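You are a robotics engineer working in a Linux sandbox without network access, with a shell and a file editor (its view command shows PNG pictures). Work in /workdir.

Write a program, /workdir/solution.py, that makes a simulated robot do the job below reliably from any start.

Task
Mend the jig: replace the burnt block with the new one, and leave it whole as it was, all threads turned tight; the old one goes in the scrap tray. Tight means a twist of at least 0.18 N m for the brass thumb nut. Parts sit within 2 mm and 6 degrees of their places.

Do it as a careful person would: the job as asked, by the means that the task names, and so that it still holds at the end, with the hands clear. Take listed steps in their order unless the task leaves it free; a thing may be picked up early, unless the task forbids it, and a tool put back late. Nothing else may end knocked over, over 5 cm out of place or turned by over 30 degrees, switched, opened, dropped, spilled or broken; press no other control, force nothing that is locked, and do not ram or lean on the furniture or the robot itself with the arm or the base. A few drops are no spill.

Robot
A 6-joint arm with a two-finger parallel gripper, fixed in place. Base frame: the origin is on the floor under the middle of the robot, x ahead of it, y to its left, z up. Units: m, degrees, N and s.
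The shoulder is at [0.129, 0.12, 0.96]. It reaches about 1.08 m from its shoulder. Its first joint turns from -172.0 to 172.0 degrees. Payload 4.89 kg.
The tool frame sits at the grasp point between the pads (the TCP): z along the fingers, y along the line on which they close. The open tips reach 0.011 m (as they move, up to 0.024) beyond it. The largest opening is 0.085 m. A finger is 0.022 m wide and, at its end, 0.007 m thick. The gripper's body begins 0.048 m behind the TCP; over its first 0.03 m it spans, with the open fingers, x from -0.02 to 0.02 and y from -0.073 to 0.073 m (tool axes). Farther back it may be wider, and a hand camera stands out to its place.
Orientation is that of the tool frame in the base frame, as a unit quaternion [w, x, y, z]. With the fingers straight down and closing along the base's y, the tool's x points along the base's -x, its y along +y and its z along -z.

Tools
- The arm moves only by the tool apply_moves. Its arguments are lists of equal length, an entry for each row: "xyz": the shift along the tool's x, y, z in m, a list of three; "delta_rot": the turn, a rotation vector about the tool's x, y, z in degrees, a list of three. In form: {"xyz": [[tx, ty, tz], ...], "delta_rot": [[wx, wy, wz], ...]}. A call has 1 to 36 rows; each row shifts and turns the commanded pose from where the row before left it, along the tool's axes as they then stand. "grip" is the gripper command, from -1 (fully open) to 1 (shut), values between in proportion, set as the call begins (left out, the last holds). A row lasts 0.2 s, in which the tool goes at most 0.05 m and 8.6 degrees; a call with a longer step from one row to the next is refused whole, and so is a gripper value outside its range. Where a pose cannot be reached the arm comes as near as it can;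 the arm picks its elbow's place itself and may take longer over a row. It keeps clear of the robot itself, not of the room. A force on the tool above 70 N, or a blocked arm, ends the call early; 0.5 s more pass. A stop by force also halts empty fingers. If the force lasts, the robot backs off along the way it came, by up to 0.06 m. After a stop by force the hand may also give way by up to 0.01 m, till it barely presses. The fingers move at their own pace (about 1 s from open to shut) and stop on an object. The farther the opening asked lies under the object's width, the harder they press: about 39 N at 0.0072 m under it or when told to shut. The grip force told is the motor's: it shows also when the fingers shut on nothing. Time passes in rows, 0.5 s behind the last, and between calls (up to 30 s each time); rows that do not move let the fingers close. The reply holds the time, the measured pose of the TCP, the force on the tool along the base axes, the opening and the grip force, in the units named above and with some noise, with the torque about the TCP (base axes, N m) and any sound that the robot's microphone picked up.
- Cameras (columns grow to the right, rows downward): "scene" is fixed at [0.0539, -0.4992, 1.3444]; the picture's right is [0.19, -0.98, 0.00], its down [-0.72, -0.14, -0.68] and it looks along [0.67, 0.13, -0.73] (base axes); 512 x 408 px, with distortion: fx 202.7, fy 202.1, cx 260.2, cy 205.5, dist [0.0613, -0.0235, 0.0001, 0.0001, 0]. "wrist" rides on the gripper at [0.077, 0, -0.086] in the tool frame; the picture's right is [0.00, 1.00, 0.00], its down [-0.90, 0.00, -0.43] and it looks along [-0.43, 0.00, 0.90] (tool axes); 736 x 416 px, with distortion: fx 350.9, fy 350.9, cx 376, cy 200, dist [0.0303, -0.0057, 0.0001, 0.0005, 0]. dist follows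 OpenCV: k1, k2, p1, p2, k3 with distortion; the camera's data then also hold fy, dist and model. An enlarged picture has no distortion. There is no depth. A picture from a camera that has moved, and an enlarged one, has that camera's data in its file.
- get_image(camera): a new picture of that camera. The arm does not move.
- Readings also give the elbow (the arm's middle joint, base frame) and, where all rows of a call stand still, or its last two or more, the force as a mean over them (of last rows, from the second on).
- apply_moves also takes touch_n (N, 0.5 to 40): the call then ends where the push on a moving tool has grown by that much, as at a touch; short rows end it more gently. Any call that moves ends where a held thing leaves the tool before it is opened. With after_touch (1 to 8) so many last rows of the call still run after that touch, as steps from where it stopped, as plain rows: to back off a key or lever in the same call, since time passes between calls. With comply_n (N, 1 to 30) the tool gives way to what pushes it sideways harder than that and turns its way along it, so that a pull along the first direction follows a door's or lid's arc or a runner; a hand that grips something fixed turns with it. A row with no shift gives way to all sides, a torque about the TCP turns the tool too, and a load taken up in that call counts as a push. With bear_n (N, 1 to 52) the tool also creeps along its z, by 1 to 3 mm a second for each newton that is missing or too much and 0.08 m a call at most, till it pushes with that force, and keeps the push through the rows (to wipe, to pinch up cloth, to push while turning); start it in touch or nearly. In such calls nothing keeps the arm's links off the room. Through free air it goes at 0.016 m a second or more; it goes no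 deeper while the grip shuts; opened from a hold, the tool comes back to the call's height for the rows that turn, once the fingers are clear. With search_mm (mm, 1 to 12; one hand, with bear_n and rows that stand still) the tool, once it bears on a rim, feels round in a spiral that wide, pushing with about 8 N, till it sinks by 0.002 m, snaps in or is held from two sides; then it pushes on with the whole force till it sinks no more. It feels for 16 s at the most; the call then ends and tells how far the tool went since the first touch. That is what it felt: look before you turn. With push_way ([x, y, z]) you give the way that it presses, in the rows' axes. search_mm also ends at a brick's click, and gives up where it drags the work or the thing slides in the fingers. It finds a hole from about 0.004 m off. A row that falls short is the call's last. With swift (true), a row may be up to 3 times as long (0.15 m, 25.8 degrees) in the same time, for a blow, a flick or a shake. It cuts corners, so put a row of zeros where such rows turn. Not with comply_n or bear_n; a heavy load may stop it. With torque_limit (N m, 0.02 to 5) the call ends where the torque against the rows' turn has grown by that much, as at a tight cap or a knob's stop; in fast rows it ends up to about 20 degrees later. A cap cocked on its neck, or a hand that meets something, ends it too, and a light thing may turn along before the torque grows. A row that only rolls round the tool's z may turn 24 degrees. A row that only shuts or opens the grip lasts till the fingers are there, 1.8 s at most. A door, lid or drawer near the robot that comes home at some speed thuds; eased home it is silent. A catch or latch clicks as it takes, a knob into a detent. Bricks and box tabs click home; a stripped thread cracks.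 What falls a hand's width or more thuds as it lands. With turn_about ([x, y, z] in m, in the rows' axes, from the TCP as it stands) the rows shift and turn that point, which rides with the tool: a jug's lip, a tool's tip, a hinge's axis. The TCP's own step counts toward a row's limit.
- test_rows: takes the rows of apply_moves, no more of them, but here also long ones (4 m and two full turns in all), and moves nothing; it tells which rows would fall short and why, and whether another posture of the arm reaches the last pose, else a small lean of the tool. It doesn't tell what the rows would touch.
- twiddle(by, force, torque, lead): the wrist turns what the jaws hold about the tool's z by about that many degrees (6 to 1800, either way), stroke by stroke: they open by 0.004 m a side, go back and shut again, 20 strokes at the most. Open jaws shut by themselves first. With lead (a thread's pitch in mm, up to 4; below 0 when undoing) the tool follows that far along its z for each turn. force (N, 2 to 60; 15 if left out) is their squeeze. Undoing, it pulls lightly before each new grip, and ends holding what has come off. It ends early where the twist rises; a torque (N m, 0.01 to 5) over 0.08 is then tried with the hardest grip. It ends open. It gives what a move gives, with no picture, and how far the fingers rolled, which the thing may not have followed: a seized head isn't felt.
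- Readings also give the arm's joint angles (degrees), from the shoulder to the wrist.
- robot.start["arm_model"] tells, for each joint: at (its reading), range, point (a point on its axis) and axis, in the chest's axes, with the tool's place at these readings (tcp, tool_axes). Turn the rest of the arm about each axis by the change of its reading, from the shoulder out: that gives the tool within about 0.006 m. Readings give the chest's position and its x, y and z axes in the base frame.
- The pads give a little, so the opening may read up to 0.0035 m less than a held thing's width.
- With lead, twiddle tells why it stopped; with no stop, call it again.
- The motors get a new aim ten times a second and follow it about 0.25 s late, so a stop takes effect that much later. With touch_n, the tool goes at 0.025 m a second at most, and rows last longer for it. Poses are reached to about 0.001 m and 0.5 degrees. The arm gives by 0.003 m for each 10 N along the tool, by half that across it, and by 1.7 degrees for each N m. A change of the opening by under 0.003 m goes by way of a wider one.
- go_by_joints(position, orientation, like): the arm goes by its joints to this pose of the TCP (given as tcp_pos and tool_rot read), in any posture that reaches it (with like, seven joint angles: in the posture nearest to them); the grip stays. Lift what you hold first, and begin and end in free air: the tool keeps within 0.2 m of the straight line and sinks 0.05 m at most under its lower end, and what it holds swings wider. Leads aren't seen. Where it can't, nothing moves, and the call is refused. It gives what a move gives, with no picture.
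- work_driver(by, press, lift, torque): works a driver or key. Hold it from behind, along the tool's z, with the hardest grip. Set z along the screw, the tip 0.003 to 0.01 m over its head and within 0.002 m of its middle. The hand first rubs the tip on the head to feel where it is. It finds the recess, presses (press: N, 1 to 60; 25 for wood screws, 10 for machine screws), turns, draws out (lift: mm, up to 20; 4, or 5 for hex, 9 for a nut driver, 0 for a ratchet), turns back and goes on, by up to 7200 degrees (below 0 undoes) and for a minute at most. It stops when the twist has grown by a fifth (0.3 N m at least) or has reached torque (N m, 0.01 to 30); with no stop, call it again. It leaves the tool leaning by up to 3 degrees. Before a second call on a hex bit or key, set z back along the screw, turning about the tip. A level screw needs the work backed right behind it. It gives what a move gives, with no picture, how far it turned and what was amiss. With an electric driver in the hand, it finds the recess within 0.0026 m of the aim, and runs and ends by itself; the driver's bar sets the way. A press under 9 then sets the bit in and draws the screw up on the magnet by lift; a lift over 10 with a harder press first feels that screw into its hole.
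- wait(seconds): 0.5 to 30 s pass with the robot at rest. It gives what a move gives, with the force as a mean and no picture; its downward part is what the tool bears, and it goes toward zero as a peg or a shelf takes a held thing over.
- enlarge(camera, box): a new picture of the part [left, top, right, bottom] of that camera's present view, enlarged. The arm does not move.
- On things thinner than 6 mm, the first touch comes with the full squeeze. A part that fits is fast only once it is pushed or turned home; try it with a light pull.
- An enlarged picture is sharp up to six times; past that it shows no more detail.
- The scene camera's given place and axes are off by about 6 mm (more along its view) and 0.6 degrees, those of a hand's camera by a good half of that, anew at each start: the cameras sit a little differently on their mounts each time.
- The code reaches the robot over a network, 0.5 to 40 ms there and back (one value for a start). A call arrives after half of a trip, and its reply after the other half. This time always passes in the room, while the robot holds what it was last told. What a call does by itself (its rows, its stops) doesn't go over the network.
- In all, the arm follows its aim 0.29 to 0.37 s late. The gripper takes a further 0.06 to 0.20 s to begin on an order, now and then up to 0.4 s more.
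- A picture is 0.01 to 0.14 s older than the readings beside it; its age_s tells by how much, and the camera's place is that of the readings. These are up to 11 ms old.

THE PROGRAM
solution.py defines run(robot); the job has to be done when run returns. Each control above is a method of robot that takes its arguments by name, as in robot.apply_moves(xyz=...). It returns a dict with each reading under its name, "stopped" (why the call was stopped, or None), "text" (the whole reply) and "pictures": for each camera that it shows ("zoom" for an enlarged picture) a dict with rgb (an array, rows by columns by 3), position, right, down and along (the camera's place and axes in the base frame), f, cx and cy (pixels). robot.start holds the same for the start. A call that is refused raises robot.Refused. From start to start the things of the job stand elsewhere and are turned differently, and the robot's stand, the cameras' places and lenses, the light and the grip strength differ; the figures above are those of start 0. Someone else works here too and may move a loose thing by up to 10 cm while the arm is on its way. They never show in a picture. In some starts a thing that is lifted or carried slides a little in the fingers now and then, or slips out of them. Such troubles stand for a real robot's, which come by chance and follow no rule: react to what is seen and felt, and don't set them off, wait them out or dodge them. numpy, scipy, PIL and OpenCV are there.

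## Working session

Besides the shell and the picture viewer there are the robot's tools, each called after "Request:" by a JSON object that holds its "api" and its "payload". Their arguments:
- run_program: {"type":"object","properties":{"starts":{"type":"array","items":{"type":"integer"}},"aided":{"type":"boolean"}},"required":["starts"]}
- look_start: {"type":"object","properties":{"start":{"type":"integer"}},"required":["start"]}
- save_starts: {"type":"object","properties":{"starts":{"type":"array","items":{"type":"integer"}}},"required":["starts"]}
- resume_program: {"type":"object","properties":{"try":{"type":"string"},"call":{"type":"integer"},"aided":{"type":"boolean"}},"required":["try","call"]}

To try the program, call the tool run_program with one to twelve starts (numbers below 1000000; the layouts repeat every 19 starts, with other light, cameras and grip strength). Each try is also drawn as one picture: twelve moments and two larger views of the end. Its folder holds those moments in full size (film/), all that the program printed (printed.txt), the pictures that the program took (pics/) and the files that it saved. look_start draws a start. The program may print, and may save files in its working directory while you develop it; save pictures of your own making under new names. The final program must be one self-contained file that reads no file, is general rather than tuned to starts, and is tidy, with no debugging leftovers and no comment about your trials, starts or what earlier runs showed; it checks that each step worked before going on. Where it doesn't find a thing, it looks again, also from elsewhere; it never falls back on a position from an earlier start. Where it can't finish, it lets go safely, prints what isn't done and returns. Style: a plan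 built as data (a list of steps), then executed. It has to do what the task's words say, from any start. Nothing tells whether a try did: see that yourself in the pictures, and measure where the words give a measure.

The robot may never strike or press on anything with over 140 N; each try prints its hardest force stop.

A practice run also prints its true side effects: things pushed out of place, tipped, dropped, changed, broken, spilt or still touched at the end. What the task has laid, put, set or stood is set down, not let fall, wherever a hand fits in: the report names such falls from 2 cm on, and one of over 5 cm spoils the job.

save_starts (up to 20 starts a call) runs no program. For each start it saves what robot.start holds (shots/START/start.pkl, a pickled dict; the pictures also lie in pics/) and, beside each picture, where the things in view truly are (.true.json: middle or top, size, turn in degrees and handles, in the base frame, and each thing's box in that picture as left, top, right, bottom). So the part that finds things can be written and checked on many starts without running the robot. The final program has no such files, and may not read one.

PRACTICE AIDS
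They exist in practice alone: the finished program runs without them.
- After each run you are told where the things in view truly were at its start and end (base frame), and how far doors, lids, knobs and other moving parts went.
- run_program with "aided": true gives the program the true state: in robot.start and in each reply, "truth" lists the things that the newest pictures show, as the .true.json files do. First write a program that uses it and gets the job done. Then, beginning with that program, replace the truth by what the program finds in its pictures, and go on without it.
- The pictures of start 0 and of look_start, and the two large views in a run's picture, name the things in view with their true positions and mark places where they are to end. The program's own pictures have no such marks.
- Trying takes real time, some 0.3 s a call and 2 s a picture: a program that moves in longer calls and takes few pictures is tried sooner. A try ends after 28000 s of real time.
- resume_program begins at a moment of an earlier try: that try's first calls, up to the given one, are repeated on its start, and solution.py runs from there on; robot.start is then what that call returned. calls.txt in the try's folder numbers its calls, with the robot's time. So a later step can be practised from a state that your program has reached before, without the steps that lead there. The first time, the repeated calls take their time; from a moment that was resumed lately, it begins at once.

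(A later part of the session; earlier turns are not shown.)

```bash
cd /workdir; cat src/20_vision.py src/30_arm.py
```

```text
# ---------------------------------------------------------------- pictures

class View:
    """A picture with its camera; `mount` corrects the camera's given place."""

    def __init__(self, picture, tool=None, opening=0.0, mount=np.eye(4)):
        self.rgb = np.asarray(picture['rgb'], np.float32)
        left, _, right = np.linalg.svd(np.array([picture['right'], picture['down'], picture['along']], float).T)
        self.given = frame(picture['position'], left @ right)
        self.pose = self.given @ mount
        self.focal = np.array([picture['f'], picture.get('fy', picture['f'])], float)
        self.centre = np.array([picture['cx'], picture['cy']], float) - 0.5
        self.lens = np.array(picture.get('dist', np.zeros(5)), float)
        self.size = np.array(self.rgb.shape[1::-1])
        self.tool, self.opening = tool, opening
        self.smooth = cv2.GaussianBlur(self.rgb, (0, 0), 0.8)
        self.hue, self.saturation, self.value = cv2.split(cv2.cvtColor(self.smooth / 255, cv2.COLOR_RGB2HSV))

    @property
    def eye(self):
        return self.pose[:3, 3]

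    def grain(self, pose):
        """Millimetres to a pixel at the pose."""
        return float(np.linalg.norm(pose[:3, 3] - self.eye) / self.focal[0] / MM)

    def bend(self, flat):
        k1, k2, p1, p2, k3 = self.lens
        x, y = flat[..., 0], flat[..., 1]
        r2 = np.minimum(x * x + y * y, 3.0)
        scale = 1 + r2 * (k1 + r2 * (k2 + r2 * k3))
        return np.stack([x * scale + 2 * p1 * x * y + p2 * (r2 + 2 * x * x),
                         y * scale + p1 * (r2 + 2 * y * y) + 2 * p2 * x * y], -1)

    def project(self, points, camera=None):
        camera = self.pose if camera is None else camera
        local = (np.asarray(points, float) - camera[:3, 3]) @ camera[:3, :3]
        flat = np.clip(local[..., :2] / np.maximum(local[..., 2:], 1e-4), -8, 8)
        return self.bend(flat) * self.focal + self.centre

    def on_level(self, pixels, z):
        """Where the pixels' rays meet the height z."""
        bent = (np.asarray(pixels, float) - self.centre) / self.focal
        flat = bent.copy()
        for _ in range(6):
            flat += bent - self.bend(flat)
        rays = np.concatenate([flat, np.ones_like(flat[..., :1])], -1) @ self.pose[:3, :3].T
        return self.eye + rays * (z - self.eye[2]) / np.minimum(rays[..., 2:], -1e-3)

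    @staticmethod
    def sample(image, pixels):
        pixels = np.asarray(pixels, np.float32)
        return cv2.remap(image.astype(np.float32), pixels[..., 0], pixels[..., 1], cv2.INTER_LINEAR)

    def clear(self, margin=0.003):
        """The pixels that neither the fingers nor the picture's border cover."""
        mask = np.zeros(self.rgb.shape[:2], np.uint8)
        mask[3:-3, 3:-3] = 1
        if self.tool is not None:
            inner, tip = self.opening / 2 - margin, tip_reach(self.opening) + margin
            spans = (((-0.012, 0.012), (inner, inner + 0.018), (-0.03, tip)),
                     ((-0.016, 0.016), (inner, inner + 0.03), (-0.04, tip - 0.033)),
                     ((-0.021, 0.021), (inner, 0.08), (-0.06, tip - 0.052)),
                     ((-0.021, 0.021), (0, 0.08), (-0.07, -0.046)))
            for span, side in itertools.product(spans, (-1, 1)):
                corners = np.array(list(itertools.product(*span))) * (1, side, 1)
                pixels = self.project(carry_points(self.tool, corners))
                cv2.fillConvexPoly(mask, cv2.convexHull(np.round(pixels).astype(np.int32)), 0)
        return mask > 0

    def painted(self, colour):
        (first, last), palest = colour
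        return ((self.hue - first) % 360 < last - first) & (self.saturation > palest) & (self.value > 0.06)

    def bare_bench(self, jig):
        """The pixels that have the colour of the bench round the jig."""
        ring = self.project(carry_points(jig, circle(0.12, -PLATE_LEVEL, count=90)[0]))[None]
        coloured = self.painted(TURQUOISE) & self.clear()
        hues = self.sample(self.hue, ring)[self.sample(coloured, ring) > 0.99]
        return coloured & (np.abs(self.hue - (np.median(hues) if len(hues) else np.inf)) < 9)

    def patches(self, mask, smallest=12):
        """The mask's connected patches, largest first, each as its pixels."""
        count, labels, stats, _ = cv2.connectedComponentsWithStats(mask.astype(np.uint8))
        order = sorted(range(1, count), key=lambda k: -stats[k, cv2.CC_STAT_AREA])
        return [np.argwhere(labels == k)[:, ::-1] for k in order[:25] if stats[k, cv2.CC_STAT_AREA] >= smallest]


OUTLINE_WAYS = circle(1.0, 0.0, count=32)[0][:, :2]


def softened(misfits):
    """Misfits scaled so that large ones count by their size, not by its square."""
    return misfits / (1 + misfits ** 2) ** 0.25


def fit_outline(shape, pose, sightings, leeway):
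    """Fit the shape's outline to patches, given as (view, pixels). Returns the pose and the misfit in mm.

    `leeway` is how far the pose may be off along and about its own axes (mm, degrees).
    Where a patch runs into the fingers or the border, the shape may reach beyond it."""
    leeway, bounds = np.array(leeway, float), []
    for view, pixels in sightings:
        spread = pixels @ OUTLINE_WAYS.T
        outermost = pixels[spread.argmax(0)]
        free = cv2.erode(view.clear().astype(np.uint8), np.ones((5, 5), np.uint8))
        bounds.append((view, spread.max(0), free[outermost[:, 1], outermost[:, 0]] == 0, view.grain(pose)))

    def misfits(change):
        corners, parts = carry_points(nudged(pose, change * leeway), shape.corners), []
        for view, extent, cut, scale in bounds:
            beyond = ((view.project(corners) @ OUTLINE_WAYS.T).max(0) - extent) * scale
            parts.append(np.where(cut & (beyond > 0), 0.02 * beyond, beyond))
        return np.concatenate(parts)

    best = least_squares(lambda change: np.r_[softened(misfits(change)), change], np.zeros(6), max_nfev=40).x
    return nudged(pose, best * leeway), float(np.mean(np.abs(misfits(best))))


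def find_edges(view, shape, pose, reach):
    """Seek the shape's edges within `reach` mm. Returns model points, normals, pixels and the number sought."""
    grain = view.grain(pose)
    reach, inset = max(2.0, reach / grain), max(2.5, 0.7 / grain)
    rows = shape.edges(carry_points(np.linalg.inv(pose), view.eye))
    points = rows[:, :3]
    pixels, ahead, inside = (view.project(carry_points(pose, points + step))
                             for step in (0, 1e-4 * rows[:, 3:6], 1e-4 * rows[:, 6:]))
    along = (ahead - pixels) / (np.linalg.norm(ahead - pixels, axis=1, keepdims=True) + 1e-12)
    normal = along[:, ::-1] * (1, -1)
    normal *= np.where(np.sum(normal * (inside - pixels), axis=1, keepdims=True) > 0, -1, 1)
    steps = np.arange(-reach - 1, reach + 1.1, 0.5)
    track = pixels[:, None] + steps[:, None] * normal[:, None]
    profile = sum(view.sample(view.smooth, track + side * along[:, None]) for side in (-1, 0, 1)) / 3
    slope = np.linalg.norm(profile[:, 2:] - profile[:, :-2], axis=2)
    track, steps = track[:, 1:-1], steps[1:-1]
    own = view.sample(view.painted(shape.colours[0]), track - inset * normal[:, None])
    peak = np.zeros_like(slope, bool)
    peak[:, 1:-1] = (slope[:, 1:-1] >= slope[:, :-2]) & (slope[:, 1:-1] > slope[:, 2:])
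    score = np.sqrt(slope) * peak * (own > 0.5) * np.exp(-0.5 * (steps / reach) ** 2)
    index, best = np.arange(len(points)), np.clip(score.argmax(1), 1, len(steps) - 2)
    before, at, after = (slope[index, best + k] for k in (-1, 0, 1))
    offset = steps[best] + 0.25 * np.clip((after - before) / np.maximum(2 * at - before - after, 1e-6), -1, 1)
    visible = view.sample(view.clear(0.001), pixels[None])[0] > 0.99
    found = visible & (score[index, best] > 0) & (at > 4)
    return points[found], normal[found], (pixels + offset[:, None] * normal)[found], int(visible.sum())


def fit_edges(shape, pose, views, leeway, mount_leeway=None, reaches=(3, 2, 1, 0.7)):
    """Fit the shape's edges in the views; with `mount_leeway`, the camera's mount as well.

    Returns the pose, the share of the visible edges that agree with it, and the mount."""
    mount = np.linalg.inv(views[0].given) @ views[0].pose
    leeway = np.array(list(leeway) + list(mount_leeway or ()), float)
    units = [max(1.0, shape.roughness / view.grain(pose)) for view in views]
    change = np.zeros(len(leeway))

    def unpack(values):
        values = values * leeway
        return nudged(pose, values[:6]), nudged(mount, values[6:]) if mount_leeway else mount

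    def misfits(values):
        trial, trial_mount = unpack(values)
        return np.concatenate([
            np.sum((view.project(carry_points(trial, points), view.given @ trial_mount) - pixels) * normal, 1) / unit
            for view, unit, (points, normal, pixels, _) in zip(views, units, edges)])

    for reach in reaches:
        fitted, fitted_mount = unpack(change)
        for view in views:
            view.pose = view.given @ fitted_mount
        edges = [find_edges(view, shape, fitted, reach) for view in views]
        for _ in range(3):
            weight = 0.6 / np.hypot(1, misfits(change) / (0.7 * reach))
            change = least_squares(lambda values: np.r_[misfits(values) * weight, values], change, max_nfev=4).x
    fitted, fitted_mount = unpack(change)
    return fitted, float(np.sum(np.abs(misfits(change)) < 1.2) / max(20, sum(e[3] for e in edges))), fitted_mount


def level_outline(view, pixels, z):
    """The patch laid on the height z: its level pose, with x along its longer side, its length and its width."""
    middle, (length, width), yaw = cv2.minAreaRect(view.on_level(pixels, z)[:, :2].astype(np.float32))
    return level((*middle, z), yaw + 90 * (width > length)), max(length, width), min(length, width)


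def rough_jig(view, bench):
    """The warm patch that best matches the clamped plate, with the bench all round it; or None."""
    best, best_score = None, 0.0
    for pixels in view.patches(view.painted(WARM) & view.clear()):
        pose, length, width = level_outline(view, pixels, bench + PLATE_LEVEL)
        ring = view.project(carry_points(pose, circle(0.11, -PLATE_LEVEL)[0]))
        surround = view.sample(view.painted(TURQUOISE), ring[None]).mean()
        score = surround - 0.3 - abs(math.log(length / 0.14 + 1e-9)) - 0.5 * abs(math.log(width / 0.057 + 1e-9))
        if score > best_score and np.linalg.norm(pose[:2, 3]) < 1.3:
            best, best_score = (pose, pixels), score
    return best


def patches_like(shape, view, z, colours):
    """Patches of these colours and of about the shape's size, each with its level pose at the height z."""
    found = []
    for colour in colours:
        mask = cv2.morphologyEx((view.painted(colour) & view.clear()).astype(np.uint8), cv2.MORPH_OPEN, np.ones((3, 3)))
        for pixels in view.patches(mask, 60):
            pose, length, width = level_outline(view, pixels, z)
            if 0.6 < length / shape.size[0] < 2.0 and width > 0.5 * min(shape.size):
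                found.append((pose, pixels))
    return found


def upright_fit(shape, guess, view, pixels):
    """The pose at the guess's height, standing level, that best gives the patch's outline; and the misfit."""
    return min((fit_outline(shape, guess @ level((0, 0, 0), yaw), [(view, pixels)], (20, 20, 0.5, 0.1, 0.1, 45))
                for yaw in (0, 90)), key=lambda fit: fit[1])


def tumbled_fit(shape, guess, views):
    """The pose, at any height and on any side, that the views bear out best; and the share of its edges seen."""
    fits = []
    for colour in shape.colours:
        sightings = []
        for view in views:
            patches = [pixels for _, pixels in patches_like(shape, view, guess[2, 3], [colour])]
            middle = view.project(guess[:3, 3])
            sightings += [(view, min(patches, key=lambda p: np.linalg.norm(p.mean(0) - middle)))] if patches else []
        if len(sightings) > 1:
            start, _, _ = level_outline(*sightings[0], guess[2, 3])
            fits += [fit_outline(shape, start @ frame((0, 0, 0), turn('z', yaw) @ turn('xy', rest)), sightings, (20,) * 6)
                     for rest in shape.rests for yaw in (0, 90, 180, 270)]
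    distinct = []
    for pose, misfit in sorted(fits, key=lambda fit: fit[1]):
        if misfit < 4 and all(pose[:3, 2] @ other[:3, 2] < 0.97 or apart(pose, other) > 0.003 for other, _ in distinct):
            distinct.append((pose, misfit))
    results = [fit_edges(shape, pose, views, (5, 5, 5, 10, 10, 10), reaches=(4, 3, 2, 1, 0.7))[:2] + (misfit,)
               for pose, misfit in distinct[:6]]
    return max(results, key=lambda result: result[1] - 0.1 * result[2], default=(guess, 0.0))[:2]
# ---------------------------------------------------------------- the arm

class Trouble(Exception):
    """A step did not go as it should."""


class Arm:
    """Sends poses to the robot as rows, and keeps track of the pose that it has asked for (`aim`)."""

    def __init__(self, robot):
        self.robot = robot
        self.read(robot.start)
        self.aim = self.pose.copy()
        first_joint = np.array(robot.start['arm_model']['point'][0]) @ np.array(robot.start['chest axes'])
        self.foot = first_joint + robot.start['chest position']
        self.camera_place = carry_points(np.linalg.inv(self.pose), robot.start['pictures']['wrist']['position'])
        self.mount = np.eye(4)

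    def read(self, reply):
        self.reply = reply
        self.pose = frame(reply['tcp_pos'], Rotation.from_quat(np.roll(reply['tool_rot'], -1)).as_matrix())
        self.opening = reply['width']
        self.grips = reply['grasp_force'] > 10 and self.opening > 0.004
        self.force = np.array(reply.get('mean force', reply['contact_force']))
        self.twist = reply['wrist_torque'][2]

    def neutral(self, position):
        """The heading at which the wrist is in the middle of its range."""
        return math.degrees(math.atan2(self.foot[1] - position[1], self.foot[0] - position[0]))

    def easiest(self, yaw, position, period=180.0):
        return nearest_angle(yaw, self.neutral(position), period)

    def can_take(self, pose):
        """Whether the pose lies within the reach of the arm and the range of its wrist."""
        wrist = pose[:3, 3] - HAND_LENGTH * pose[:3, 2]
        return np.linalg.norm((wrist - self.foot)[:2]) < WRIST_REACH and abs(self.wrist_turn(pose)) < 150

    def wrist_turn(self, pose):
        return nearest_angle(heading_and_lean(pose[:3, :3])[0] - self.neutral(pose[:3, 3]), 0)

    def follow(self, waypoints, opening=None, **options):
        """One row for each waypoint. Returns whether a touch or a torque that was asked for ended the move."""
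        if opening is not None:
            options['grip'] = float(np.clip(1 - 2 * opening / FULL_OPENING, -1, 1))
        for first in range(0, len(waypoints), MOST_ROWS):
            shifts, turns = [], []
            for waypoint in waypoints[first:first + MOST_ROWS]:
                step = np.linalg.inv(self.aim) @ waypoint
                shifts.append(np.round(step[:3, 3], 4).tolist())
                turns.append(np.round(Rotation.from_matrix(step[:3, :3]).as_rotvec(degrees=True), 1).tolist())
                self.aim = nudged(self.aim, np.r_[np.array(shifts[-1]) / MM, turns[-1]])
            self.read(self.robot.apply_moves(xyz=shifts, delta_rot=turns, **options))
            stop = self.reply['stopped']
            if stop:
                upright = "on the row's line" in stop and apart(self.aim, self.pose) < 0.002
                self.aim = at_height(self.aim, self.pose[2, 3]) if upright else self.pose.copy()
                if 'asked' not in stop:
                    raise Trouble(stop)
                return True
        return False

    def line(self, target, step):
        """Waypoints straight to the target; the heading changes by way of the wrist's middle."""
        ends = []
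        for pose in (self.aim, target):
            heading, lean = heading_and_lean(pose[:3, :3])
            ends.append(np.r_[pose[:3, 3], self.easiest(heading, pose[:3, 3], 360.0), lean])
        ends[1][3] += nearest_angle(self.neutral(ends[1]), self.neutral(ends[0])) - self.neutral(ends[1])
        change = ends[1] - ends[0]
        count = math.ceil(max(np.linalg.norm(change[:3]) / step, np.linalg.norm(change[3:]) / 8.0, 1))
        return [frame(at[:3], fingers_down(at[3], at[4:])) for at in np.linspace(*ends, count + 1)[1:]]

    def move(self, target, opening=None, step=0.04):
        self.follow(self.line(target, step), opening)

    def feel(self, target, force, step=0.002):
        """Go straight to the target. Returns whether something was touched on the way."""
        return self.follow(self.line(target, step), touch_n=force)

    def roll(self, degrees, rise=0.0, opening=None, rate=23.5, **options):
        """Turn about the fingers' axis, anticlockwise from above; a new opening is taken up first."""
        count = math.ceil(abs(degrees) / rate)
        shares = [0.0] * (0 if opening is None else 3) + list(np.arange(1, count + 1) / count)
        waypoints = [nudged(self.aim, share * np.array([0, 0, -rise / MM, 0, 0, -degrees])) for share in shares]
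        return self.follow(waypoints, opening, **options)

    def set_opening(self, opening):
        self.follow([self.aim], opening)

    def rest(self):
        """Let the arm settle; in free air, take the chance to bring `aim` in line with where it stands."""
        self.read(self.robot.wait(seconds=0.5))
        offset = self.pose[:3, 3] - self.aim[:3, 3]
        if np.linalg.norm(offset) > 0.005 or turned_apart(self.pose, self.aim) > 3:
            self.aim = self.pose.copy()
        elif np.linalg.norm(self.force) < 1.5:
            self.aim = frame(0.25 * offset) @ self.aim

    def view_of(self, picture):
        return View({**picture, 'position': carry_points(self.pose, self.camera_place)},
                    self.pose, self.opening, self.mount)

    def look(self):
        self.rest()
        return self.view_of(self.robot.get_image(camera='wrist')['pictures']['wrist'])

    def look_closer(self, view, points):
        """The part of the present view that holds the points, enlarged."""
        pixels = view.project(points)
        corners = np.clip([pixels.min(0) - 14, pixels.max(0) + 14], 0, view.size)
        return self.view_of(self.robot.enlarge(camera='wrist', box=corners.astype(int).ravel().tolist())['pictures']['zoom'])
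```

```bash
cd /workdir; cat src/40_bench.py
```

```text
# ---------------------------------------------------------------- the bench

# Poses of the hand as (along the jig, towards its front, over the plate, heading from the front, lean about y).
OVERVIEWS = ((0.11, 0.05, 0.26, 0, 0), (0.25, 0.08, 0.20, 0, 0), (0.16, -0.08, 0.20, 0, 0))
FURTHER_VIEWS = ((0.02, 0, 0.16, 90, 0), (0.10, 0.14, 0.20, 90, 0), (0.35, 0.05, 0.20, 45, 0), (0.15, -0.05, 0.20, 180, 0))
MEASURING = (((0.02, 0.06, 0.11, 90, 0), (0.02, -0.06, 0.11, 90, 0), (0, 0, 0.09, 0, -28)),
             ((0, 0, 0.05, 0, 20), (0, -0.02, 0.06, 0, 0), (0, 0, 0.05, 0, -28), (0, 0, 0.05, 180, 0)))
TRAVEL_HEIGHT = 0.07  # of the TCP over the clamped plate
WORK_RADIUS = 0.55  # loose things are sought this far from the jig
FAR_LIMIT = 0.115  # the hand goes no farther past the jig's middle, since the leaflet stands behind it


class Part:
    def __init__(self, name, shape, home, seated):
        self.name, self.shape = name, shape
        self.home = home  # its pose in the whole jig
        self.pose = home  # where it was last seen or put
        self.seated = seated  # it sits in the jig or on its thread
        self.lost = False  # it may lie anyhow
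        self.grip = None  # its pose in the tool's frame while it is held

    @property
    def corners(self):
        return carry_points(self.pose, self.shape.corners)

    @property
    def boxes(self):
        if self.shape is not Tray:
            low, high = self.shape.corners.min(0), self.shape.corners.max(0)
            return [(self.pose @ frame((low + high) / 2), high - low)]
        size, wall = np.array(TRAY_SIZE), 0.006
        return [(self.pose @ frame(side * axis * (size - wall) / 2), size * (1 - axis) + wall * axis)
                for side, axis in [*itertools.product((-1, 1), np.eye(3)[:2]), (-1, UP)]]

    def is_home(self):
        period = 1.0 if self.shape is Nut else 180.0
        return (np.linalg.norm(self.pose[:3, 3] - self.home[:3, 3]) < 0.002 and tilt_of(self.pose) < 4 and
                abs(nearest_angle(yaw_of(self.pose) - yaw_of(self.home), 0, period)) < 4)

    def sits_square(self):
        """Whether it is held upright, by its middle and across its width."""
        across = 1.0 if self.shape is Nut else abs(self.grip[1, 1])
        return (self.grip[2, 2] < -math.cos(math.radians(4 if self.shape is Nut else 10)) and across > 0.98 and
                abs(self.grip[0, 3]) < (0.002 if self.shape is Nut else 0.008))


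class Bench:
    """Finds the jig and the loose things, and knows where the hand can go among them."""

    def __init__(self, robot):
        self.robot, self.arm = robot, Arm(robot)
        self.jig = None  # the clamped plate's pose, with x towards the robot's end
        self.height = USUAL_BENCH_HEIGHT
        self.overviews, self.parts, self.held = [], {}, None

    # ---- getting about

    @property
    def travel_height(self):
        return self.height + PLATE_LEVEL + TRAVEL_HEIGHT

    def rise(self):
        if self.arm.aim[2, 3] < self.travel_height - 0.002:
            self.arm.move(at_height(self.arm.aim, self.travel_height))

    def go(self, target, opening=None):
        """Rise to the travel height, cross to the target and sink to it."""
        if apart(self.arm.aim, target) > 0.006 or turned_apart(self.arm.aim, target) > 10:
            self.rise()
            if target[2, 3] < self.travel_height - 0.002:
                self.arm.move(at_height(target, self.travel_height), opening)
        self.arm.move(target, opening)

    def look_from(self, pose):
        self.go(pose, None if self.held else FULL_OPENING)
        return self.arm.look()

    def stand(self, along, forward, over, heading, lean):
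        yaw = yaw_of(self.jig)
        side = math.copysign(1, nearest_angle(self.arm.neutral(self.jig[:3, 3]) - yaw, 0))
        return frame(carry_points(self.jig, (along, side * forward, over)),
                     fingers_down(yaw + side * (90 - heading), (0, lean)))

    def over(self, pose, height, heading):
        """The hand straight over the pose, so far above the travel height; but no nearer the leaflet than it may go."""
        local = carry_points(np.linalg.inv(self.jig), pose[:3, 3])
        position = carry_points(self.jig, (max(local[0], 0.07 - FAR_LIMIT), local[1], TRAVEL_HEIGHT + height))
        return frame(position, fingers_down(heading))

    def obstacles(self, part):
        """Everything but the part, as boxes."""
        top = BASE_SIZE[2]
        standing = [((0, 0, -0.1), (3, 3, 0.1)), ((0, 0, 0), BASE_SIZE), ((0, 0, top), POCKET_SIZE),
                    ((-FAR_LIMIT - 0.25, 0, 0), (0.5, 0.5, 0.3))]
        standing += [((side * STUD_OFFSET, 0, top), size) for side in (-1, 1) for size in (POST_SIZE, STUD_SIZE)]
        return ([(self.jig @ frame(foot + UP * (size[2] / 2 - PLATE_LEVEL)), size) for foot, size in standing] +
                [box for other in self.parts.values() if other is not part for box in other.boxes])

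    # ---- the jig

    def wide_views(self):
        yield View(self.robot.start['pictures']['scene'])
        for bearing in (0, -30, -60, -90, 30, 60, 90):
            position = self.arm.foot * (1, 1, 0) + 0.55 * way(bearing) + UP * (self.height + 0.35)
            yield self.look_from(frame(position, fingers_down(bearing + 180)))
            yield View(self.robot.get_image(camera='scene')['pictures']['scene'])

    def adopt(self, pose):
        self.jig = level(pose[:3, 3], self.arm.easiest(yaw_of(pose), pose[:3, 3]))
        self.height = pose[2, 3] - PLATE_LEVEL

    def find_jig(self):
        for view in self.wide_views():
            found = rough_jig(view, self.height)
            if found:
                self.adopt(found[0])
                view = self.look_from(self.stand(*OVERVIEWS[0]))
                found = rough_jig(view, self.height)
            if found:
                pose, _ = fit_outline(ClampedPlate, found[0], [(view, found[1])], (30, 30, 30, 0.1, 0.1, 10))
                pose, share, _ = fit_edges(ClampedPlate, pose, [view], (20, 20, 20, 0.1, 0.1, 10), reaches=(6, 4, 2, 2))
                if share > 0.6:
                    self.adopt(pose)
                    return
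        raise Trouble('the jig is not to be seen')

    def measure_jig(self):
        """Fit the plate and the camera's mount together in views from several sides, first from afar."""
        views = []
        for stands, reaches in zip(MEASURING, ((14, 10, 7, 4, 2, 1.2), (10, 7, 7, 4, 4, 2, 1.2, 0.8, 0.8))):
            for stand in stands:
                self.arm.move(self.stand(*stand), FULL_OPENING)
                views.append(self.arm.look())
            pose, share, self.arm.mount = fit_edges(ClampedPlate, self.jig, views, (20, 20, 20, 0.05, 0.05, 10),
                                                    (8, 8, 8, 0.6, 0.6, 0.6), reaches)
            self.adopt(pose)
            if share < 0.75:
                raise Trouble('the plate is not seen clearly enough')
        pocket = raised(self.jig, -(PLATE_SIZE[2] + BLOCK_SIZE[2]) / 2)
        near, far = (self.jig @ frame((side * STUD_OFFSET, 0, (PLATE_SIZE[2] + NUT_HEIGHT) / 2)) for side in (1, -1))
        self.parts = {part.name: part for part in (
            Part('near nut', Nut, near, True), Part('far nut', Nut, far, True), Part('plate', Plate, self.jig, True),
            Part('burnt block', BurntBlock, pocket, True), Part('new block', Block, pocket, False),
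            Part('tray', Tray, self.jig, False))}

    # ---- the loose things

    def survey(self, *names):
        """Take overviews of the bench, and find the named things."""
        missing, self.overviews = [self.parts[name] for name in names], []
        for stand in OVERVIEWS:
            self.overviews.append(self.look_from(self.stand(*stand)))
            missing = [part for part in missing if not self.recognise(part, self.overviews[-1])]
        for part in missing:
            self.search(part)

    def free_spot(self, part):
        """A level pose on the bare bench, handy to the jig, with room for the part and the fingers."""
        cell = 0.004
        grid = np.stack(np.meshgrid(np.arange(-0.15, 0.5, cell), np.arange(-0.35, 0.35, cell), [-PLATE_LEVEL]), -1)[:, :, 0]
        points = carry_points(self.jig, grid)
        bare = np.zeros(grid.shape[:2], bool)
        for view in self.overviews:
            bare |= view.sample(view.bare_bench(self.jig), view.project(points)) > 0.9
        bare = cv2.morphologyEx(bare.astype(np.uint8), cv2.MORPH_CLOSE, np.ones((3, 3), np.uint8))
        for other in self.parts.values():
            if other is not part:
                local = carry_points(np.linalg.inv(level(other.pose[:3, 3], yaw_of(other.pose))), points)
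                bare[np.all(np.abs(local[..., :2]) < np.array(other.shape.size[:2]) / 2 + 0.015, -1)] = 0
        room = cv2.distanceTransform(np.pad(bare, 1), cv2.DIST_L2, 5)[1:-1, 1:-1] * cell
        run = 1 + 2 * round((part.shape.size[0] - part.shape.size[1]) / 2 / cell)
        room = cv2.erode(room, np.ones((1, run), np.uint8)) - part.shape.size[1] / 2
        reach = np.linalg.norm(points[..., :2] - self.arm.foot[:2], axis=-1) - apart(self.jig, frame(self.arm.foot))
        cost = np.linalg.norm(grid[..., :2], axis=-1) - 3 * np.minimum(room, 0.05)
        cost[(room < 0.025) | (grid[..., 0] < 0) | (reach > 0)] = np.inf
        if not np.isfinite(cost.min()):
            raise Trouble('there is no free place on the bench')
        return level(points.reshape(-1, 3)[cost.argmin()], yaw_of(self.jig))

    def candidates(self, part, view, z):
        """Patches that may be the part, each with a level pose at the height z; the likeliest first."""
        others = [other for other in self.parts.values() if other is not part and other.shape is not Tray]
        found = []
        for guess, pixels in patches_like(part.shape, view, z, part.shape.colours):
            taken = [other for other in others if apart(guess, other.pose) < 0.018 and not other.lost]
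            if (apart(guess, self.jig) < WORK_RADIUS and all(other.shape is not part.shape for other in taken) and
                    carry_points(np.linalg.inv(self.jig), guess[:3, 3])[0] > -FAR_LIMIT - 0.05):
                found.append((round(apart(guess, part.pose) / 0.03) + 10 * bool(taken), guess, pixels))
        return [entry[1:] for entry in sorted(found, key=lambda entry: entry[0])]

    def confirm(self, part, view, guess, leeway=(3, 3, 0.3, 0.1, 0.1, 5)):
        """Whether the present view shows the part close to the guess. If so, its exact pose is noted."""
        close = self.arm.look_closer(view, carry_points(guess, part.shape.corners))
        pose, share, _ = fit_edges(part.shape, guess, [close], leeway)
        if share > part.shape.match:
            self.note(part, pose)
        return share > part.shape.match

    @staticmethod
    def note(part, pose):
        """Of the poses that look alike, keep the one nearest to the part's last."""
        turns = [np.eye(3), turn('z', 180)] + [turn('x', 180), turn('y', 180)] * (part.shape is Plate)
        alike = [pose @ frame((0, 0, 0), rotation) for rotation in turns]
        part.pose = min(alike, key=lambda other: (round(tilt_of(other)), turned_apart(other, part.pose)))
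        part.lost = False

    def recognise(self, part, view):
        """Seek the part standing upright on the bench in the present view."""
        for guess, pixels in self.candidates(part, view, self.height + part.shape.size[2] / 2):
            pose, misfit = upright_fit(part.shape, guess, view, pixels)
            if misfit < 3 and part.shape is Tray:
                self.note(part, pose)
                return True
            if misfit < 3 and self.confirm(part, view, pose):
                return True
        return False

    def study(self, part, guess):
        """Look at a place from three sides to see whether the part lies there, and how."""
        surroundings = carry_points(guess, box_corners(np.full(3, 0.6 * max(part.shape.size) + 0.03)))
        views = []
        for heading in (-60, 0, 60):
            view = self.look_from(self.over(guess, 0.02, self.arm.neutral(guess[:3, 3]) + heading))
            views.append(self.arm.look_closer(view, surroundings))
        pose, share = tumbled_fit(part.shape, guess, views)
        if share > part.shape.match:
            self.note(part, pose)
            if tilt_of(part.pose) < 4 and abs(pose[2, 3] - self.height - part.shape.size[2] / 2) < 0.002:
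                part.pose = at_height(level(pose[:3, 3], yaw_of(part.pose)), self.height + part.shape.size[2] / 2)
        return share > part.shape.match

    def search(self, part):
        """Look where the part was last known to be, then all over the bench."""
        stands = [self.over(part.pose, 0.08, self.arm.neutral(part.pose[:3, 3]))]
        studied = []
        for stand in stands + [self.stand(*stand) for stand in OVERVIEWS + FURTHER_VIEWS]:
            view = self.look_from(stand)
            if not part.lost and self.recognise(part, view):
                return
            for guess, _ in [] if part.shape is Tray else self.candidates(part, view, self.height + 0.02)[:3]:
                if all(apart(guess, place) > 0.02 for place in studied) and apart(guess, part.pose) < 0.2 + 0.05 * len(studied):
                    studied.append(guess)
                    if self.study(part, guess):
                        return
        raise Trouble(f'the {part.name} is not to be seen')

    def find(self, part):
        heading = self.arm.easiest(yaw_of(part.pose), part.pose[:3, 3], 1.0 if part.shape is Nut else 180.0)
        height = 0.05 * (part.shape is Tray)
        if part.lost or not self.recognise(part, self.look_from(self.over(part.pose, height, heading))):
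            self.search(part)
```

```bash
cd /workdir; cat src/45_hand.py src/50_plan.py
```

```text
# ---------------------------------------------------------------- handling the parts

class Handler(Bench):
    """Picks parts up however they lie, sets them down and fits them."""

    def __init__(self, robot):
        super().__init__(robot)
        self.failed_grasps = []

    def grasps(self, part):
        """Ways to take the part as (cost, tool pose, the part's width between the fingers, their opening)."""
        shape, pose = part.shape, part.pose
        for (line, width), side in itertools.product(shape.closings, (1, -1)):
            across = side * pose[:3, :3] @ line
            slope = math.degrees(math.asin(min(1.0, abs(across[2]))))
            if slope > 40:
                continue
            ahead = np.cross(UP, across) / math.cos(math.radians(slope))
            plumb = np.c_[ahead, across, np.cross(ahead, across)]
            up = plumb.T @ pose[:3, 2]
            tumble = math.degrees(math.atan2(-up[0], -up[2])) if abs(up[1]) < 0.7 else 0.0
            for lean in {float(np.clip(tumble, LEANS[0], 45)), LEANS[0], -12, 0, 15, 30, 45}:
                centred = frame(pose[:3, 3], plumb @ turn('y', lean))
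                grip = centred[:3, :3].T @ pose[:3, :3]
                left = tilt_of(fingers_down(0, righting_lean(grip)) @ grip)
                play = 0.3 * max(0.0, np.ptp(shape.corners @ grip[0]) - 0.022)
                usual = width == shape.size[1] and abs(tumble - lean) < 1
                effort = left + 0.3 * abs(lean) + slope + 0.03 * abs(self.arm.wrist_turn(centred))
                for shift, shallow, slack in itertools.product({0, -play, play}, (0, 0.003, 0.006), (0.016, 0.008)):
                    cost = effort + 30 * (not usual or shift != 0) + 3000 * shallow + 10 * (slack < 0.01)
                    yield cost, centred @ frame((shift, 0, -shape.grip_height - shallow)), width, width + slack

    def best_grasp(self, part):
        """The cheapest grasp that keeps clear of everything and has not failed before; else the one with most room."""
        boxes, tried = self.obstacles(part), []
        for _, tool, width, opening in sorted(self.grasps(part), key=lambda grasp: grasp[0]):
            fresh = all(apart(tool, old) > 0.004 or turned_apart(tool, old) > 10 for old in self.failed_grasps)
            if fresh and self.arm.can_take(tool):
                room = clearance(carry_points(tool, np.vstack([hand_points(width), hand_points(opening)])), boxes)
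                tried.append((room, tool, width, opening))
                if room > 0.0005:
                    break
        if not tried:
            raise Trouble(f'the {part.name} is out of reach')
        return max(tried, key=lambda grasp: grasp[0])[1:]

    def grasp(self, part):
        """Take the part as it lies and lift it, looking on the way in case it has been moved."""
        if not part.seated:
            self.find(part)
        tool, width, opening = self.best_grasp(part)
        self.go(tool @ frame((0, 0, -0.035)), min(FULL_OPENING, width + 0.028))
        expected = part.pose
        if not part.seated and not self.confirm(part, self.arm.look(), expected):
            raise Trouble(f'the {part.name} has been moved')
        tool = frame(part.pose[:3, 3] - expected[:3, 3]) @ tool
        self.arm.move(tool @ frame((0, 0, -0.028)), opening)
        part.seated = False
        if self.arm.feel(tool, 6, 0.004):
            self.failed_grasps.append(tool)
            part.lost = True
            raise Trouble(f'the fingers met something on their way to the {part.name}')
        self.arm.set_opening(0)
        if not -0.004 < self.arm.opening - width < 0.003:
            raise Trouble(f'the fingers have missed the {part.name}')
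        self.take(part)
        if self.arm.feel(raised(self.arm.aim, 0.028), 30, 0.004):
            self.held, part.seated = None, True
            raise Trouble(f'the {part.name} is stuck')
        self.check_hold(part)

    def take(self, part):
        self.held, part.seated = part, False
        part.grip = np.linalg.inv(self.arm.aim) @ part.pose

    def check_hold(self, part):
        if not self.arm.grips:
            raise Trouble(f'the {part.name} is not in the fingers')
        part.pose = self.arm.pose @ part.grip

    def pick_up(self, part):
        """Get the part square into the fingers, if need be by standing it upright on the bench first."""
        for _ in range(5):
            if self.held is not part:
                self.grasp(part)
            if part.sits_square() and self.examine(part):
                return
            self.put(part, self.free_spot(part))
        raise Trouble(f'the {part.name} cannot be stood upright')

    def examine(self, part):
        """Measure how a part that was taken square sits in the fingers. Returns whether it still is square."""
        view = self.arm.look()
        self.check_hold(part)
        if part.shape is not Plate:
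            view = self.arm.look_closer(view, part.corners)
        reverse = part.shape is Plate and part.grip[0, 0] < 0
        guess = self.arm.pose @ frame(part.grip[:3, 3] * (1, 0, 1), turn('x', 180) @ turn('z', 180 * reverse))
        pose, share, _ = fit_edges(part.shape, guess, [view], (1, 0.4, 3, 0.3, 2, 0.3), reaches=(5, 3, 2, 1, 0.6))
        if share > 0.45:
            part.pose, part.grip = pose, np.linalg.inv(self.arm.pose) @ pose
        return share > 0.45 and part.sits_square()

    def let_go(self):
        self.arm.set_opening(min(FULL_OPENING, self.arm.opening + 0.014))
        self.held = None
        self.rise()

    def put(self, part, place):
        """Set the held part down on the level place, as nearly upright as the hand can turn it."""
        lean, hand, boxes = righting_lean(part.grip), hand_points(self.arm.opening), self.obstacles(part)
        points = np.vstack([hand, carry_points(part.grip, part.shape.corners)])
        choices = []
        for turned in sorted(range(-150, 181, 30), key=abs):
            rotation = fingers_down(self.arm.easiest(yaw_of(place), place[:3, 3]) + turned, lean)
            middle = rotation @ part.grip[:3, 3]
            tool = frame(place[:3, 3] - (middle[0], middle[1], (points @ rotation[2]).min()), rotation)
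            room = clearance(carry_points(raised(tool, 0.01), hand), boxes)
            choices.append((min(room, 0.005) - (not self.arm.can_take(tool)), tool))
        tool = max(choices, key=lambda choice: choice[0])[1]
        self.go(raised(tool, 0.02))
        touched = self.arm.feel(raised(tool, -0.01), 3)
        self.check_hold(part)
        if not touched or self.arm.pose[2, 3] - tool[2, 3] > 0.012:
            raise Trouble(f'the place for the {part.name} is not level and clear')
        self.let_go()
        upright = at_height(level(part.pose[:3, 3], yaw_of(part.pose)), place[2, 3] + part.shape.size[2] / 2)
        if tilt_of(part.pose) > 10 or not self.confirm(part, self.arm.look(), upright):
            part.lost = True

    def insert(self, part, place):
        """Lower the part into its place; wherever it catches, look and set it right sideways."""
        lead, force, slack = part.shape.fitting
        self.go(raised(place @ np.linalg.inv(part.grip), lead + 0.006))
        for attempt in range(12):
            if not self.examine(part):
                raise Trouble(f'the {part.name} has turned in the fingers')
            if part.pose[2, 3] - place[2, 3] < slack:
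                return
            dither = 0.0003 * (attempt // 3) * way(137 * attempt)
            correction = frame(dither) @ place @ np.linalg.inv(part.pose)
            above = at_height(correction @ self.arm.aim, self.arm.aim[2, 3] + 0.0005)
            self.arm.move(above)
            self.arm.feel(raised(above, place[2, 3] - part.pose[2, 3] - 0.006), force * (1 + attempt / 12))
        raise Trouble(f'the {part.name} does not go into its place')

    def regroup(self):
        """After trouble: see whether a part is still held, free the fingers if not, and rise."""
        self.arm.rest()
        part = self.held
        if part and not self.arm.grips:
            part.pose, part.lost, self.held = self.arm.pose @ part.grip, True, None
        if not self.held:
            self.arm.set_opening(min(FULL_OPENING, self.arm.opening + 0.01))
        self.rise()


# ---------------------------------------------------------------- the steps

STROKE = 240.0  # of the wrist in one go at a nut
STROKE_RISE = THREAD_PITCH * STROKE / 360
NUT_GRIP, NUT_FREE = 0.018, 0.036  # openings that squeeze a nut and that leave it free
SNUG_TWIST = 0.15
TIGHT_TWIST = 0.25  # N m: the 0.18 that are asked for, and a margin for noise and the finger tips' rubbing


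class Job(Handler):
    def straddle(self, nut, wrist_turn, height):
        """Bring the open fingers down round a nut on its stud."""
        position = nut.home[:3, 3] + UP * (Nut.grip_height + height)
        tool = frame(position, fingers_down(self.arm.neutral(position) + wrist_turn))
        self.go(raised(tool, 0.03), NUT_FREE + 0.004)
        if self.arm.feel(tool, 12, 0.004):
            raise Trouble(f'the fingers met something on their way to the {nut.name}')

    def stroke(self, nut, degrees, **options):
        """Grip the nut and turn it, following its thread. Returns whether a twist that was asked for ended the turn."""
        stopped = self.arm.roll(degrees, THREAD_PITCH * degrees / 360, NUT_GRIP, **options)
        if not self.arm.grips or self.arm.opening < 2 * NUT_RADIUS - 0.005:
            nut.seated, nut.lost = False, True
            raise Trouble(f'the {nut.name} is not on its stud')
        return stopped

    def swing_back(self, nut, wrist_turn, height):
        rise = nut.home[2, 3] + Nut.grip_height + height - self.arm.aim[2, 3]
        self.arm.roll(wrist_turn - self.arm.wrist_turn(self.arm.aim), rise, NUT_FREE)

    def comes_away(self, nut):
        """Pull lightly at the gripped nut; if it is off its thread, it is now held."""
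        if self.arm.feel(raised(self.arm.aim, 0.006), 4):
            return False
        nut.pose = level(nut.home[:3, 3] + UP * (THREAD_LENGTH + 0.006), heading_and_lean(self.arm.aim[:3, :3])[0])
        self.take(nut)
        return True

    def unscrew(self, nut):
        self.straddle(nut, -STROKE / 2, 0)
        for count in range(1, 16):
            self.stroke(nut, STROKE)
            if self.comes_away(nut):
                return
            self.swing_back(nut, -STROKE / 2, min(count * STROKE_RISE, THREAD_LENGTH))
        raise Trouble(f'the {nut.name} does not come off')

    def lay_aside(self, name):
        part = self.parts[name]
        if part.shape is Nut and part.seated:
            self.unscrew(part)
        if self.held is not part:
            self.grasp(part)
        self.put(part, self.free_spot(part))
        if part.lost:
            self.find(part)
        if apart(part.pose, self.jig) < 0.08:
            raise Trouble(f'the {name} is still on the jig')

    def is_scrapped(self, part):
        tray = self.parts['tray']
        self.find(tray)
        if not self.confirm(part, self.arm.look(), part.pose):
            self.search(part)
        inside = np.abs(carry_points(np.linalg.inv(tray.pose), part.pose[:3, 3]))
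        return bool(np.all(inside < np.array(TRAY_SIZE) / 2 - (0.01, 0.01, 0)))

    def scrap(self, name):
        part, tray = self.parts[name], self.parts['tray']
        if self.held is not part:
            self.grasp(part)
        self.find(tray)
        self.put(part, raised(tray.pose, TRAY_FLOOR - TRAY_SIZE[2] / 2))
        if not self.is_scrapped(part):
            raise Trouble(f'the {name} is not in the tray')

    def fit(self, name):
        part = self.parts[name]
        self.pick_up(part)
        self.insert(part, part.home)
        self.let_go()
        if not self.confirm(part, self.arm.look(), part.pose, (1, 1, 1, 0.3, 0.3, 2)) or not part.is_home():
            part.lost = True
            raise Trouble(f'the {name} does not sit in its place')
        part.seated = True

    def start_thread(self, nut):
        self.pick_up(nut)
        place = nut.home[:3, 3] + UP * THREAD_LENGTH
        self.insert(nut, level(place, self.arm.neutral(place) + STROKE / 2))
        self.arm.move(raised(self.arm.aim, -0.001))
        self.stroke(nut, -STROKE, rate=15)
        self.held, nut.seated = None, True
        self.swing_back(nut, STROKE / 2, THREAD_LENGTH - 2 * STROKE_RISE)
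        self.stroke(nut, -STROKE, rate=15)
        if self.comes_away(nut):
            raise Trouble(f'the {nut.name} has not caught its thread')
        self.let_go()

    def is_down(self, nut):
        view = self.look_from(self.over(nut.home, 0, self.arm.neutral(nut.home[:3, 3])))
        return self.confirm(nut, view, nut.home, (0.3, 0.3, 3, 0.1, 0.1, 1)) and nut.is_home()

    def screw_on(self, name):
        nut = self.parts[name]
        if not nut.seated:
            self.start_thread(nut)
        self.straddle(nut, STROKE / 2, STROKE_RISE)
        for _ in range(14):
            snug = self.stroke(nut, -STROKE, rate=15, torque_limit=SNUG_TWIST)
            at_once = self.arm.wrist_turn(self.arm.aim) > STROKE / 2 - 60
            if snug and at_once:
                break
            self.swing_back(nut, STROKE / 2, STROKE_RISE)
        self.let_go()
        if not self.is_down(nut):
            raise Trouble(f'the {name} is not down on the plate')

    def tighten(self, name):
        """With the finger tips on the plate for the best grip, turn till the nut bears more than the twist asked for."""
        nut = self.parts[name]
        self.straddle(nut, 75, -0.0028)
        for count in range(6):
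            self.arm.set_opening(0)
            self.arm.roll(-100, rate=20)
            twists = []
            for _ in range(8):
                self.arm.roll(-5)
                twists.append(self.arm.twist)
            if count >= 1 and sorted(twists)[-2] > TIGHT_TWIST:
                self.let_go()
                return
            self.swing_back(nut, 75, -0.0028)
        raise Trouble(f'the {name} does not get tight')

    def inspect(self):
        plate, burnt = self.parts['plate'], self.parts['burnt block']
        for name in ('near nut', 'far nut'):
            if not self.is_down(self.parts[name]):
                raise Trouble(f'the {name} is not down on the plate')
        plate.pose, share, _ = fit_edges(ClampedPlate, self.jig, [self.look_from(self.stand(*MEASURING[1][1]))],
                                         (2, 2, 1, 0.1, 0.1, 3))
        if share < Plate.match or not plate.is_home():
            raise Trouble('the plate is not in its place')
        if self.held is burnt or not self.is_scrapped(burnt):
            self.scrap(burnt.name)

    def stand_clear(self):
        """Set down whatever is still held, and take the open hand up and away from the jig."""
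        if self.held:
            self.put(self.held, self.free_spot(self.held))
        self.rise()
        if self.parts:
            self.go(self.stand(*OVERVIEWS[1]), FULL_OPENING)


# ---------------------------------------------------------------- the plan

PLAN = [
    ('find the jig', Job.find_jig),
    ('measure the jig', Job.measure_jig),
    ('find the new block and the scrap tray', Job.survey, 'new block', 'tray'),
    ('take off the near nut', Job.lay_aside, 'near nut'),
    ('take off the far nut', Job.lay_aside, 'far nut'),
    ('take off the plate', Job.lay_aside, 'plate'),
    ('put the burnt block in the scrap tray', Job.scrap, 'burnt block'),
    ('fit the new block', Job.fit, 'new block'),
    ('put the plate back', Job.fit, 'plate'),
    ('screw on the near nut', Job.screw_on, 'near nut'),
    ('screw on the far nut', Job.screw_on, 'far nut'),
    ('tighten the near nut', Job.tighten, 'near nut'),
    ('tighten the far nut', Job.tighten, 'far nut'),
    ('check the mended jig and the tray', Job.inspect),
]
ATTEMPTS = 8


def carry_out(job, action, *arguments):
    """Do a step, beginning it again after trouble. Returns whether it was done."""
    for attempt in range(ATTEMPTS):
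        try:
            if attempt:
                job.regroup()
            action(job, *arguments)
            return True
        except (Trouble, job.robot.Refused) as trouble:
            print(f'Trouble: {trouble}.')
    return False


def run(robot):
    job, steps = Job(robot), list(PLAN)
    while steps and carry_out(job, *steps[0][1:]):
        steps.pop(0)
    if steps:
        carry_out(job, Job.regroup)
    carry_out(job, Job.stand_clear)
    print('Not done: ' + '; '.join(step[0] for step in steps) + '.' if steps else 'The jig is mended.')
```

```bash
cd /workdir; cat dev/hooks.py dev/full.py dev/drop.py dev/sum.sh dev/tv.py; ls runs | tail -12
```

```text
import pickle, sys, time
np.set_printoptions(precision=2, suppress=True, linewidth=200)
LOG = open('log.txt', 'w'); COUNT = [0]; TRUTH = [None]
def log(*a): print(*a, file=LOG, flush=True)
def mvec(m): return np.r_[m[:3,3]*1000,Rotation.from_matrix(m[:3,:3]).as_rotvec(degrees=True)]
def callers():
    f, names = sys._getframe(2), []
    while f and f.f_code.co_name != 'run':
        if not f.f_code.co_name.startswith(('_', '<')): names.append(f.f_code.co_name)
        f = f.f_back
    return '.'.join(names[::-1][-3:])
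class Spy:
    def __init__(s, r): s.r = r; s.start = r.start; s.Refused = r.Refused; s.n = 0
    def __getattr__(s, k):
        def call(**kw):
            o = getattr(s.r, k)(**kw); s.n += 1
            if 'truth' in o: TRUTH[0] = o['truth']['things'] if isinstance(o['truth'], dict) else o['truth']
            if 'tcp_pos' in o:
                R = Rotation.from_quat(np.roll(o['tool_rot'], -1)).as_matrix(); h, l = heading_and_lean(R)
                known = ('t:', 'tcp_pos', 'tool_rot', 'contact_force', 'mean force', 'wrist_torque', 'width', 'grasp_force', 'joint', 'elbow', 'chest', 'truth')
                log('%d t%.0f %s r%d p%s h%.1f l%s F%s T%s w%.1f g%.0f %s' % (s.n, o['t'], callers(), len(kw.get('xyz', [])), np.array(o['tcp_pos']) * 1e3, h, l.round(1), np.round(o.get('mean force', o['contact_force']), 1), np.array(o['wrist_torque']), o['width'] * 1e3, o['grasp_force'],
                    ' | '.join(x[:200].replace("the force on the tool changed by as much as was asked; the commanded pose now lies on the row's line, as far along as the tool got", 'TOUCH') for x in o['text'].split('\n') if x and not x.startswith(known))))
            return o
        return call
def _view_of(self, picture, old=Arm.view_of):
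    v = old(self, picture); COUNT[0] += 1; v.n = COUNT[0]
    d = dict(picture); d.update(position=v.given[:3, 3], fixed=True, tcp=self.pose[:3, 3], R=self.pose[:3, :3], width=self.opening, mount=self.mount, truth=TRUTH[0], tag=callers(), aim=self.aim)
    if JOB:
        j = JOB[0]; d.update(jig=j.jig, held=j.held and j.held.name, parts={k: (p.pose, p.grip, p.seated) for k, p in j.parts.items()})
    d['rgb'] = cv2.imencode('.png', d['rgb'])[1]
    pickle.dump(d, open('v%03d.pkl' % v.n, 'wb')); log('   view', v.n, callers())
    return v
Arm.view_of = _view_of
JOB = []
def _init(self, robot, old=Job.__init__):
    JOB.append(self); old(self, robot)
Job.__init__ = _init
def _fit_edges(shape, pose, views, *a, old=fit_edges, **k):
    r = old(shape, pose, views, *a, **k); log('   edges', shape.__name__, 'at', r[0][:3, 3] * 1e3, 'yaw %.1f' % yaw_of(r[0]), 'moved', mvec(np.linalg.inv(pose) @ r[0]), 'share %.2f' % r[1]); return r
fit_edges = _fit_edges
_run = run
def _carry_out(job, action, *args, old=carry_out):
    log('STEP', action.__name__, args); return old(job, action, *args)
carry_out = _carry_out
def _trouble(self, text):
    Exception.__init__(self, text); log('TROUBLE', text)
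Trouble.__init__ = _trouble
def run(robot):
    try: _run(Spy(robot))
    except Exception:
        import traceback; t = traceback.format_exc(); log(t); print('CRASH', t[-300:])
def tr(job, part):
    key = {'plate': 'plate', 'new block': 'new block', 'burnt block': 'burnt'}.get(part.name, 'nut')
    T = [t for t in TRUTH[0] or [] if key in t['name']]
    if not T: return None
    t = min(T, key=lambda t: np.linalg.norm(np.array(t['centre']) - part.pose[:3, 3]))
    return t
def _study(self, part, guess, old=Bench.study):
    r = old(self, part, guess); t = tr(self, part)
    log('STUDY', part.name, 'view', COUNT[0], r, 'guess', guess[:3, 3] * 1e3, 'got', part.pose[:3, 3] * 1e3, 'tilt %.0f' % tilt_of(part.pose), 'true', t and (t['centre'], t['tilt'], t['foot_top_z'])); return r
Bench.study = _study
def drop_run(robot, count):
    j = Job(Spy(robot)); a = j.arm
    for step in PLAN[:7]:
        if not carry_out(j, *step[1:]): print('FAILED', step[0]); return
    rng = np.random.default_rng(int(abs(j.jig[0, 3] * 1e7)) % 100000); res = []
    names = ['near nut', 'new block', 'plate', 'far nut', 'new block']; k0 = rng.integers(5)
    for k in range(count):
        part = j.parts[names[(k + k0) % 5]]
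        if not carry_out(j, Job.pick_up, part): res.append(part.name + ' NOT PICKED'); break
        try:
            j.rise(); here = a.aim; there = at_height(part.home @ np.linalg.inv(part.grip), j.travel_height)
            way_ = a.line(there, 0.012); n = int(len(way_) * min(1, rng.uniform(0.35, 1.15)))
            if rng.random() < 0.5: a.follow(way_[:max(1, n)]); a.follow([a.aim], a.opening + 0.012)
            else:
                a.follow(way_); back = a.line(here, 0.035); m = rng.integers(0, max(1, len(back) - 2))
                if m: a.follow(back[:m])
                a.follow(back[m:m + 3], a.opening + 0.012)
        except Trouble: pass
        log('DROP', k, part.name); t0 = a.reply['t']; n0 = COUNT[0]
        j.regroup()
        ok = carry_out(j, Job.pick_up, part) and carry_out(j, Job.lay_aside, part.name)
        res.append('%s %s %ds v%d' % (part.name[-5:], 'ok' if ok else 'FAIL', a.reply['t'] - t0, n0))
        if not ok: break
    log('RESULT', res)
def print(*a, p=print, **k):
    if k: p(*a, **k)
    elif 'CRASH' in a: p(*a)
def run(robot):
    try: drop_run(robot, 8)
    except Exception:
        import traceback; t = traceback.format_exc(); log(t); print('CRASH', t[-300:])
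#!/bin/bash
for d in "$@"; do echo "== $d"; grep -E "^(DROP|STUDY|TROUBLE|RESULT|Traceback)" $d/log.txt | sed -E 's/guess \[[^]]*\] //; s/ +/ /g; s/\.[0-9][0-9]? / /g' | cut -c1-${W:-170}; done
import pickle,glob,time,sys
exec(''.join(open(f).read() for f in sorted(glob.glob('src/*'))))
np.set_printoptions(precision=2,suppress=True,linewidth=200)
def load(d,n,mount=None):
    p=pickle.load(open(f'{d}/{n}.pkl' if isinstance(n,str) else f'{d}/v{n:03d}.pkl','rb'))
    if p['rgb'].ndim<3: p['rgb']=cv2.imdecode(p['rgb'],1)
    if 'tcp' in p and 'fixed' not in p: p['position']=p['tcp']+p['R']@np.array([0.077,0,-0.086])
    v=View(p,frame(p['tcp'],p['R']) if 'tcp' in p else None,p.get('width',0),p.get('mount',np.eye(4)) if mount is None else mount); v.truth=p.get('truth'); v.d=p; return v
def draw(v,shape=None,pose=None,s=1):
    im=v.rgb[:,:,::-1].astype(np.uint8).copy()
    im=cv2.resize(im,None,fx=s,fy=s,interpolation=cv2.INTER_CUBIC)
    if shape is not None:
        pts=shape.edges(carry_points(np.linalg.inv(pose),v.eye))[:,:3] if hasattr(shape,'edges') else shape.corners
        for q in v.project(carry_points(pose,pts)): cv2.circle(im,tuple(((q+.5)*s-.5).round().astype(int).tolist()),1,(255,0,0),-1)
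    return im
def sheet(ims,cols,out='/tmp/m.png',scale=1):
    ims=[cv2.resize(i,None,fx=scale,fy=scale,interpolation=cv2.INTER_AREA) for i in ims]
    while len(ims)%cols: ims.append(ims[0]*0)
    cv2.imwrite(out,np.vstack([np.hstack(ims[i:i+cols]) for i in range(0,len(ims),cols)]))
def label(im,t): cv2.putText(im,str(t),(4,22),0,0.7,(255,0,255),2); return im
def mvec(m): return np.r_[m[:3,3]*1000,Rotation.from_matrix(m[:3,:3]).as_rotvec(degrees=True)]
def fakejob(jig,mount=np.eye(4)):
    j=Job.__new__(Job); j.arm=Arm.__new__(Arm); j.arm.foot=np.array([0.06,0,0.96]); j.arm.mount=mount; j.held=None; j.overviews=[]; j.parts={}; j.failed_grasps=[]; j.adopt(jig); return j
022_start13
022_start17
022_start4
022_start6
023_start13
023_start17
024_start1
024_start11
024_start3
024_start6
024_start8
024_start9
```

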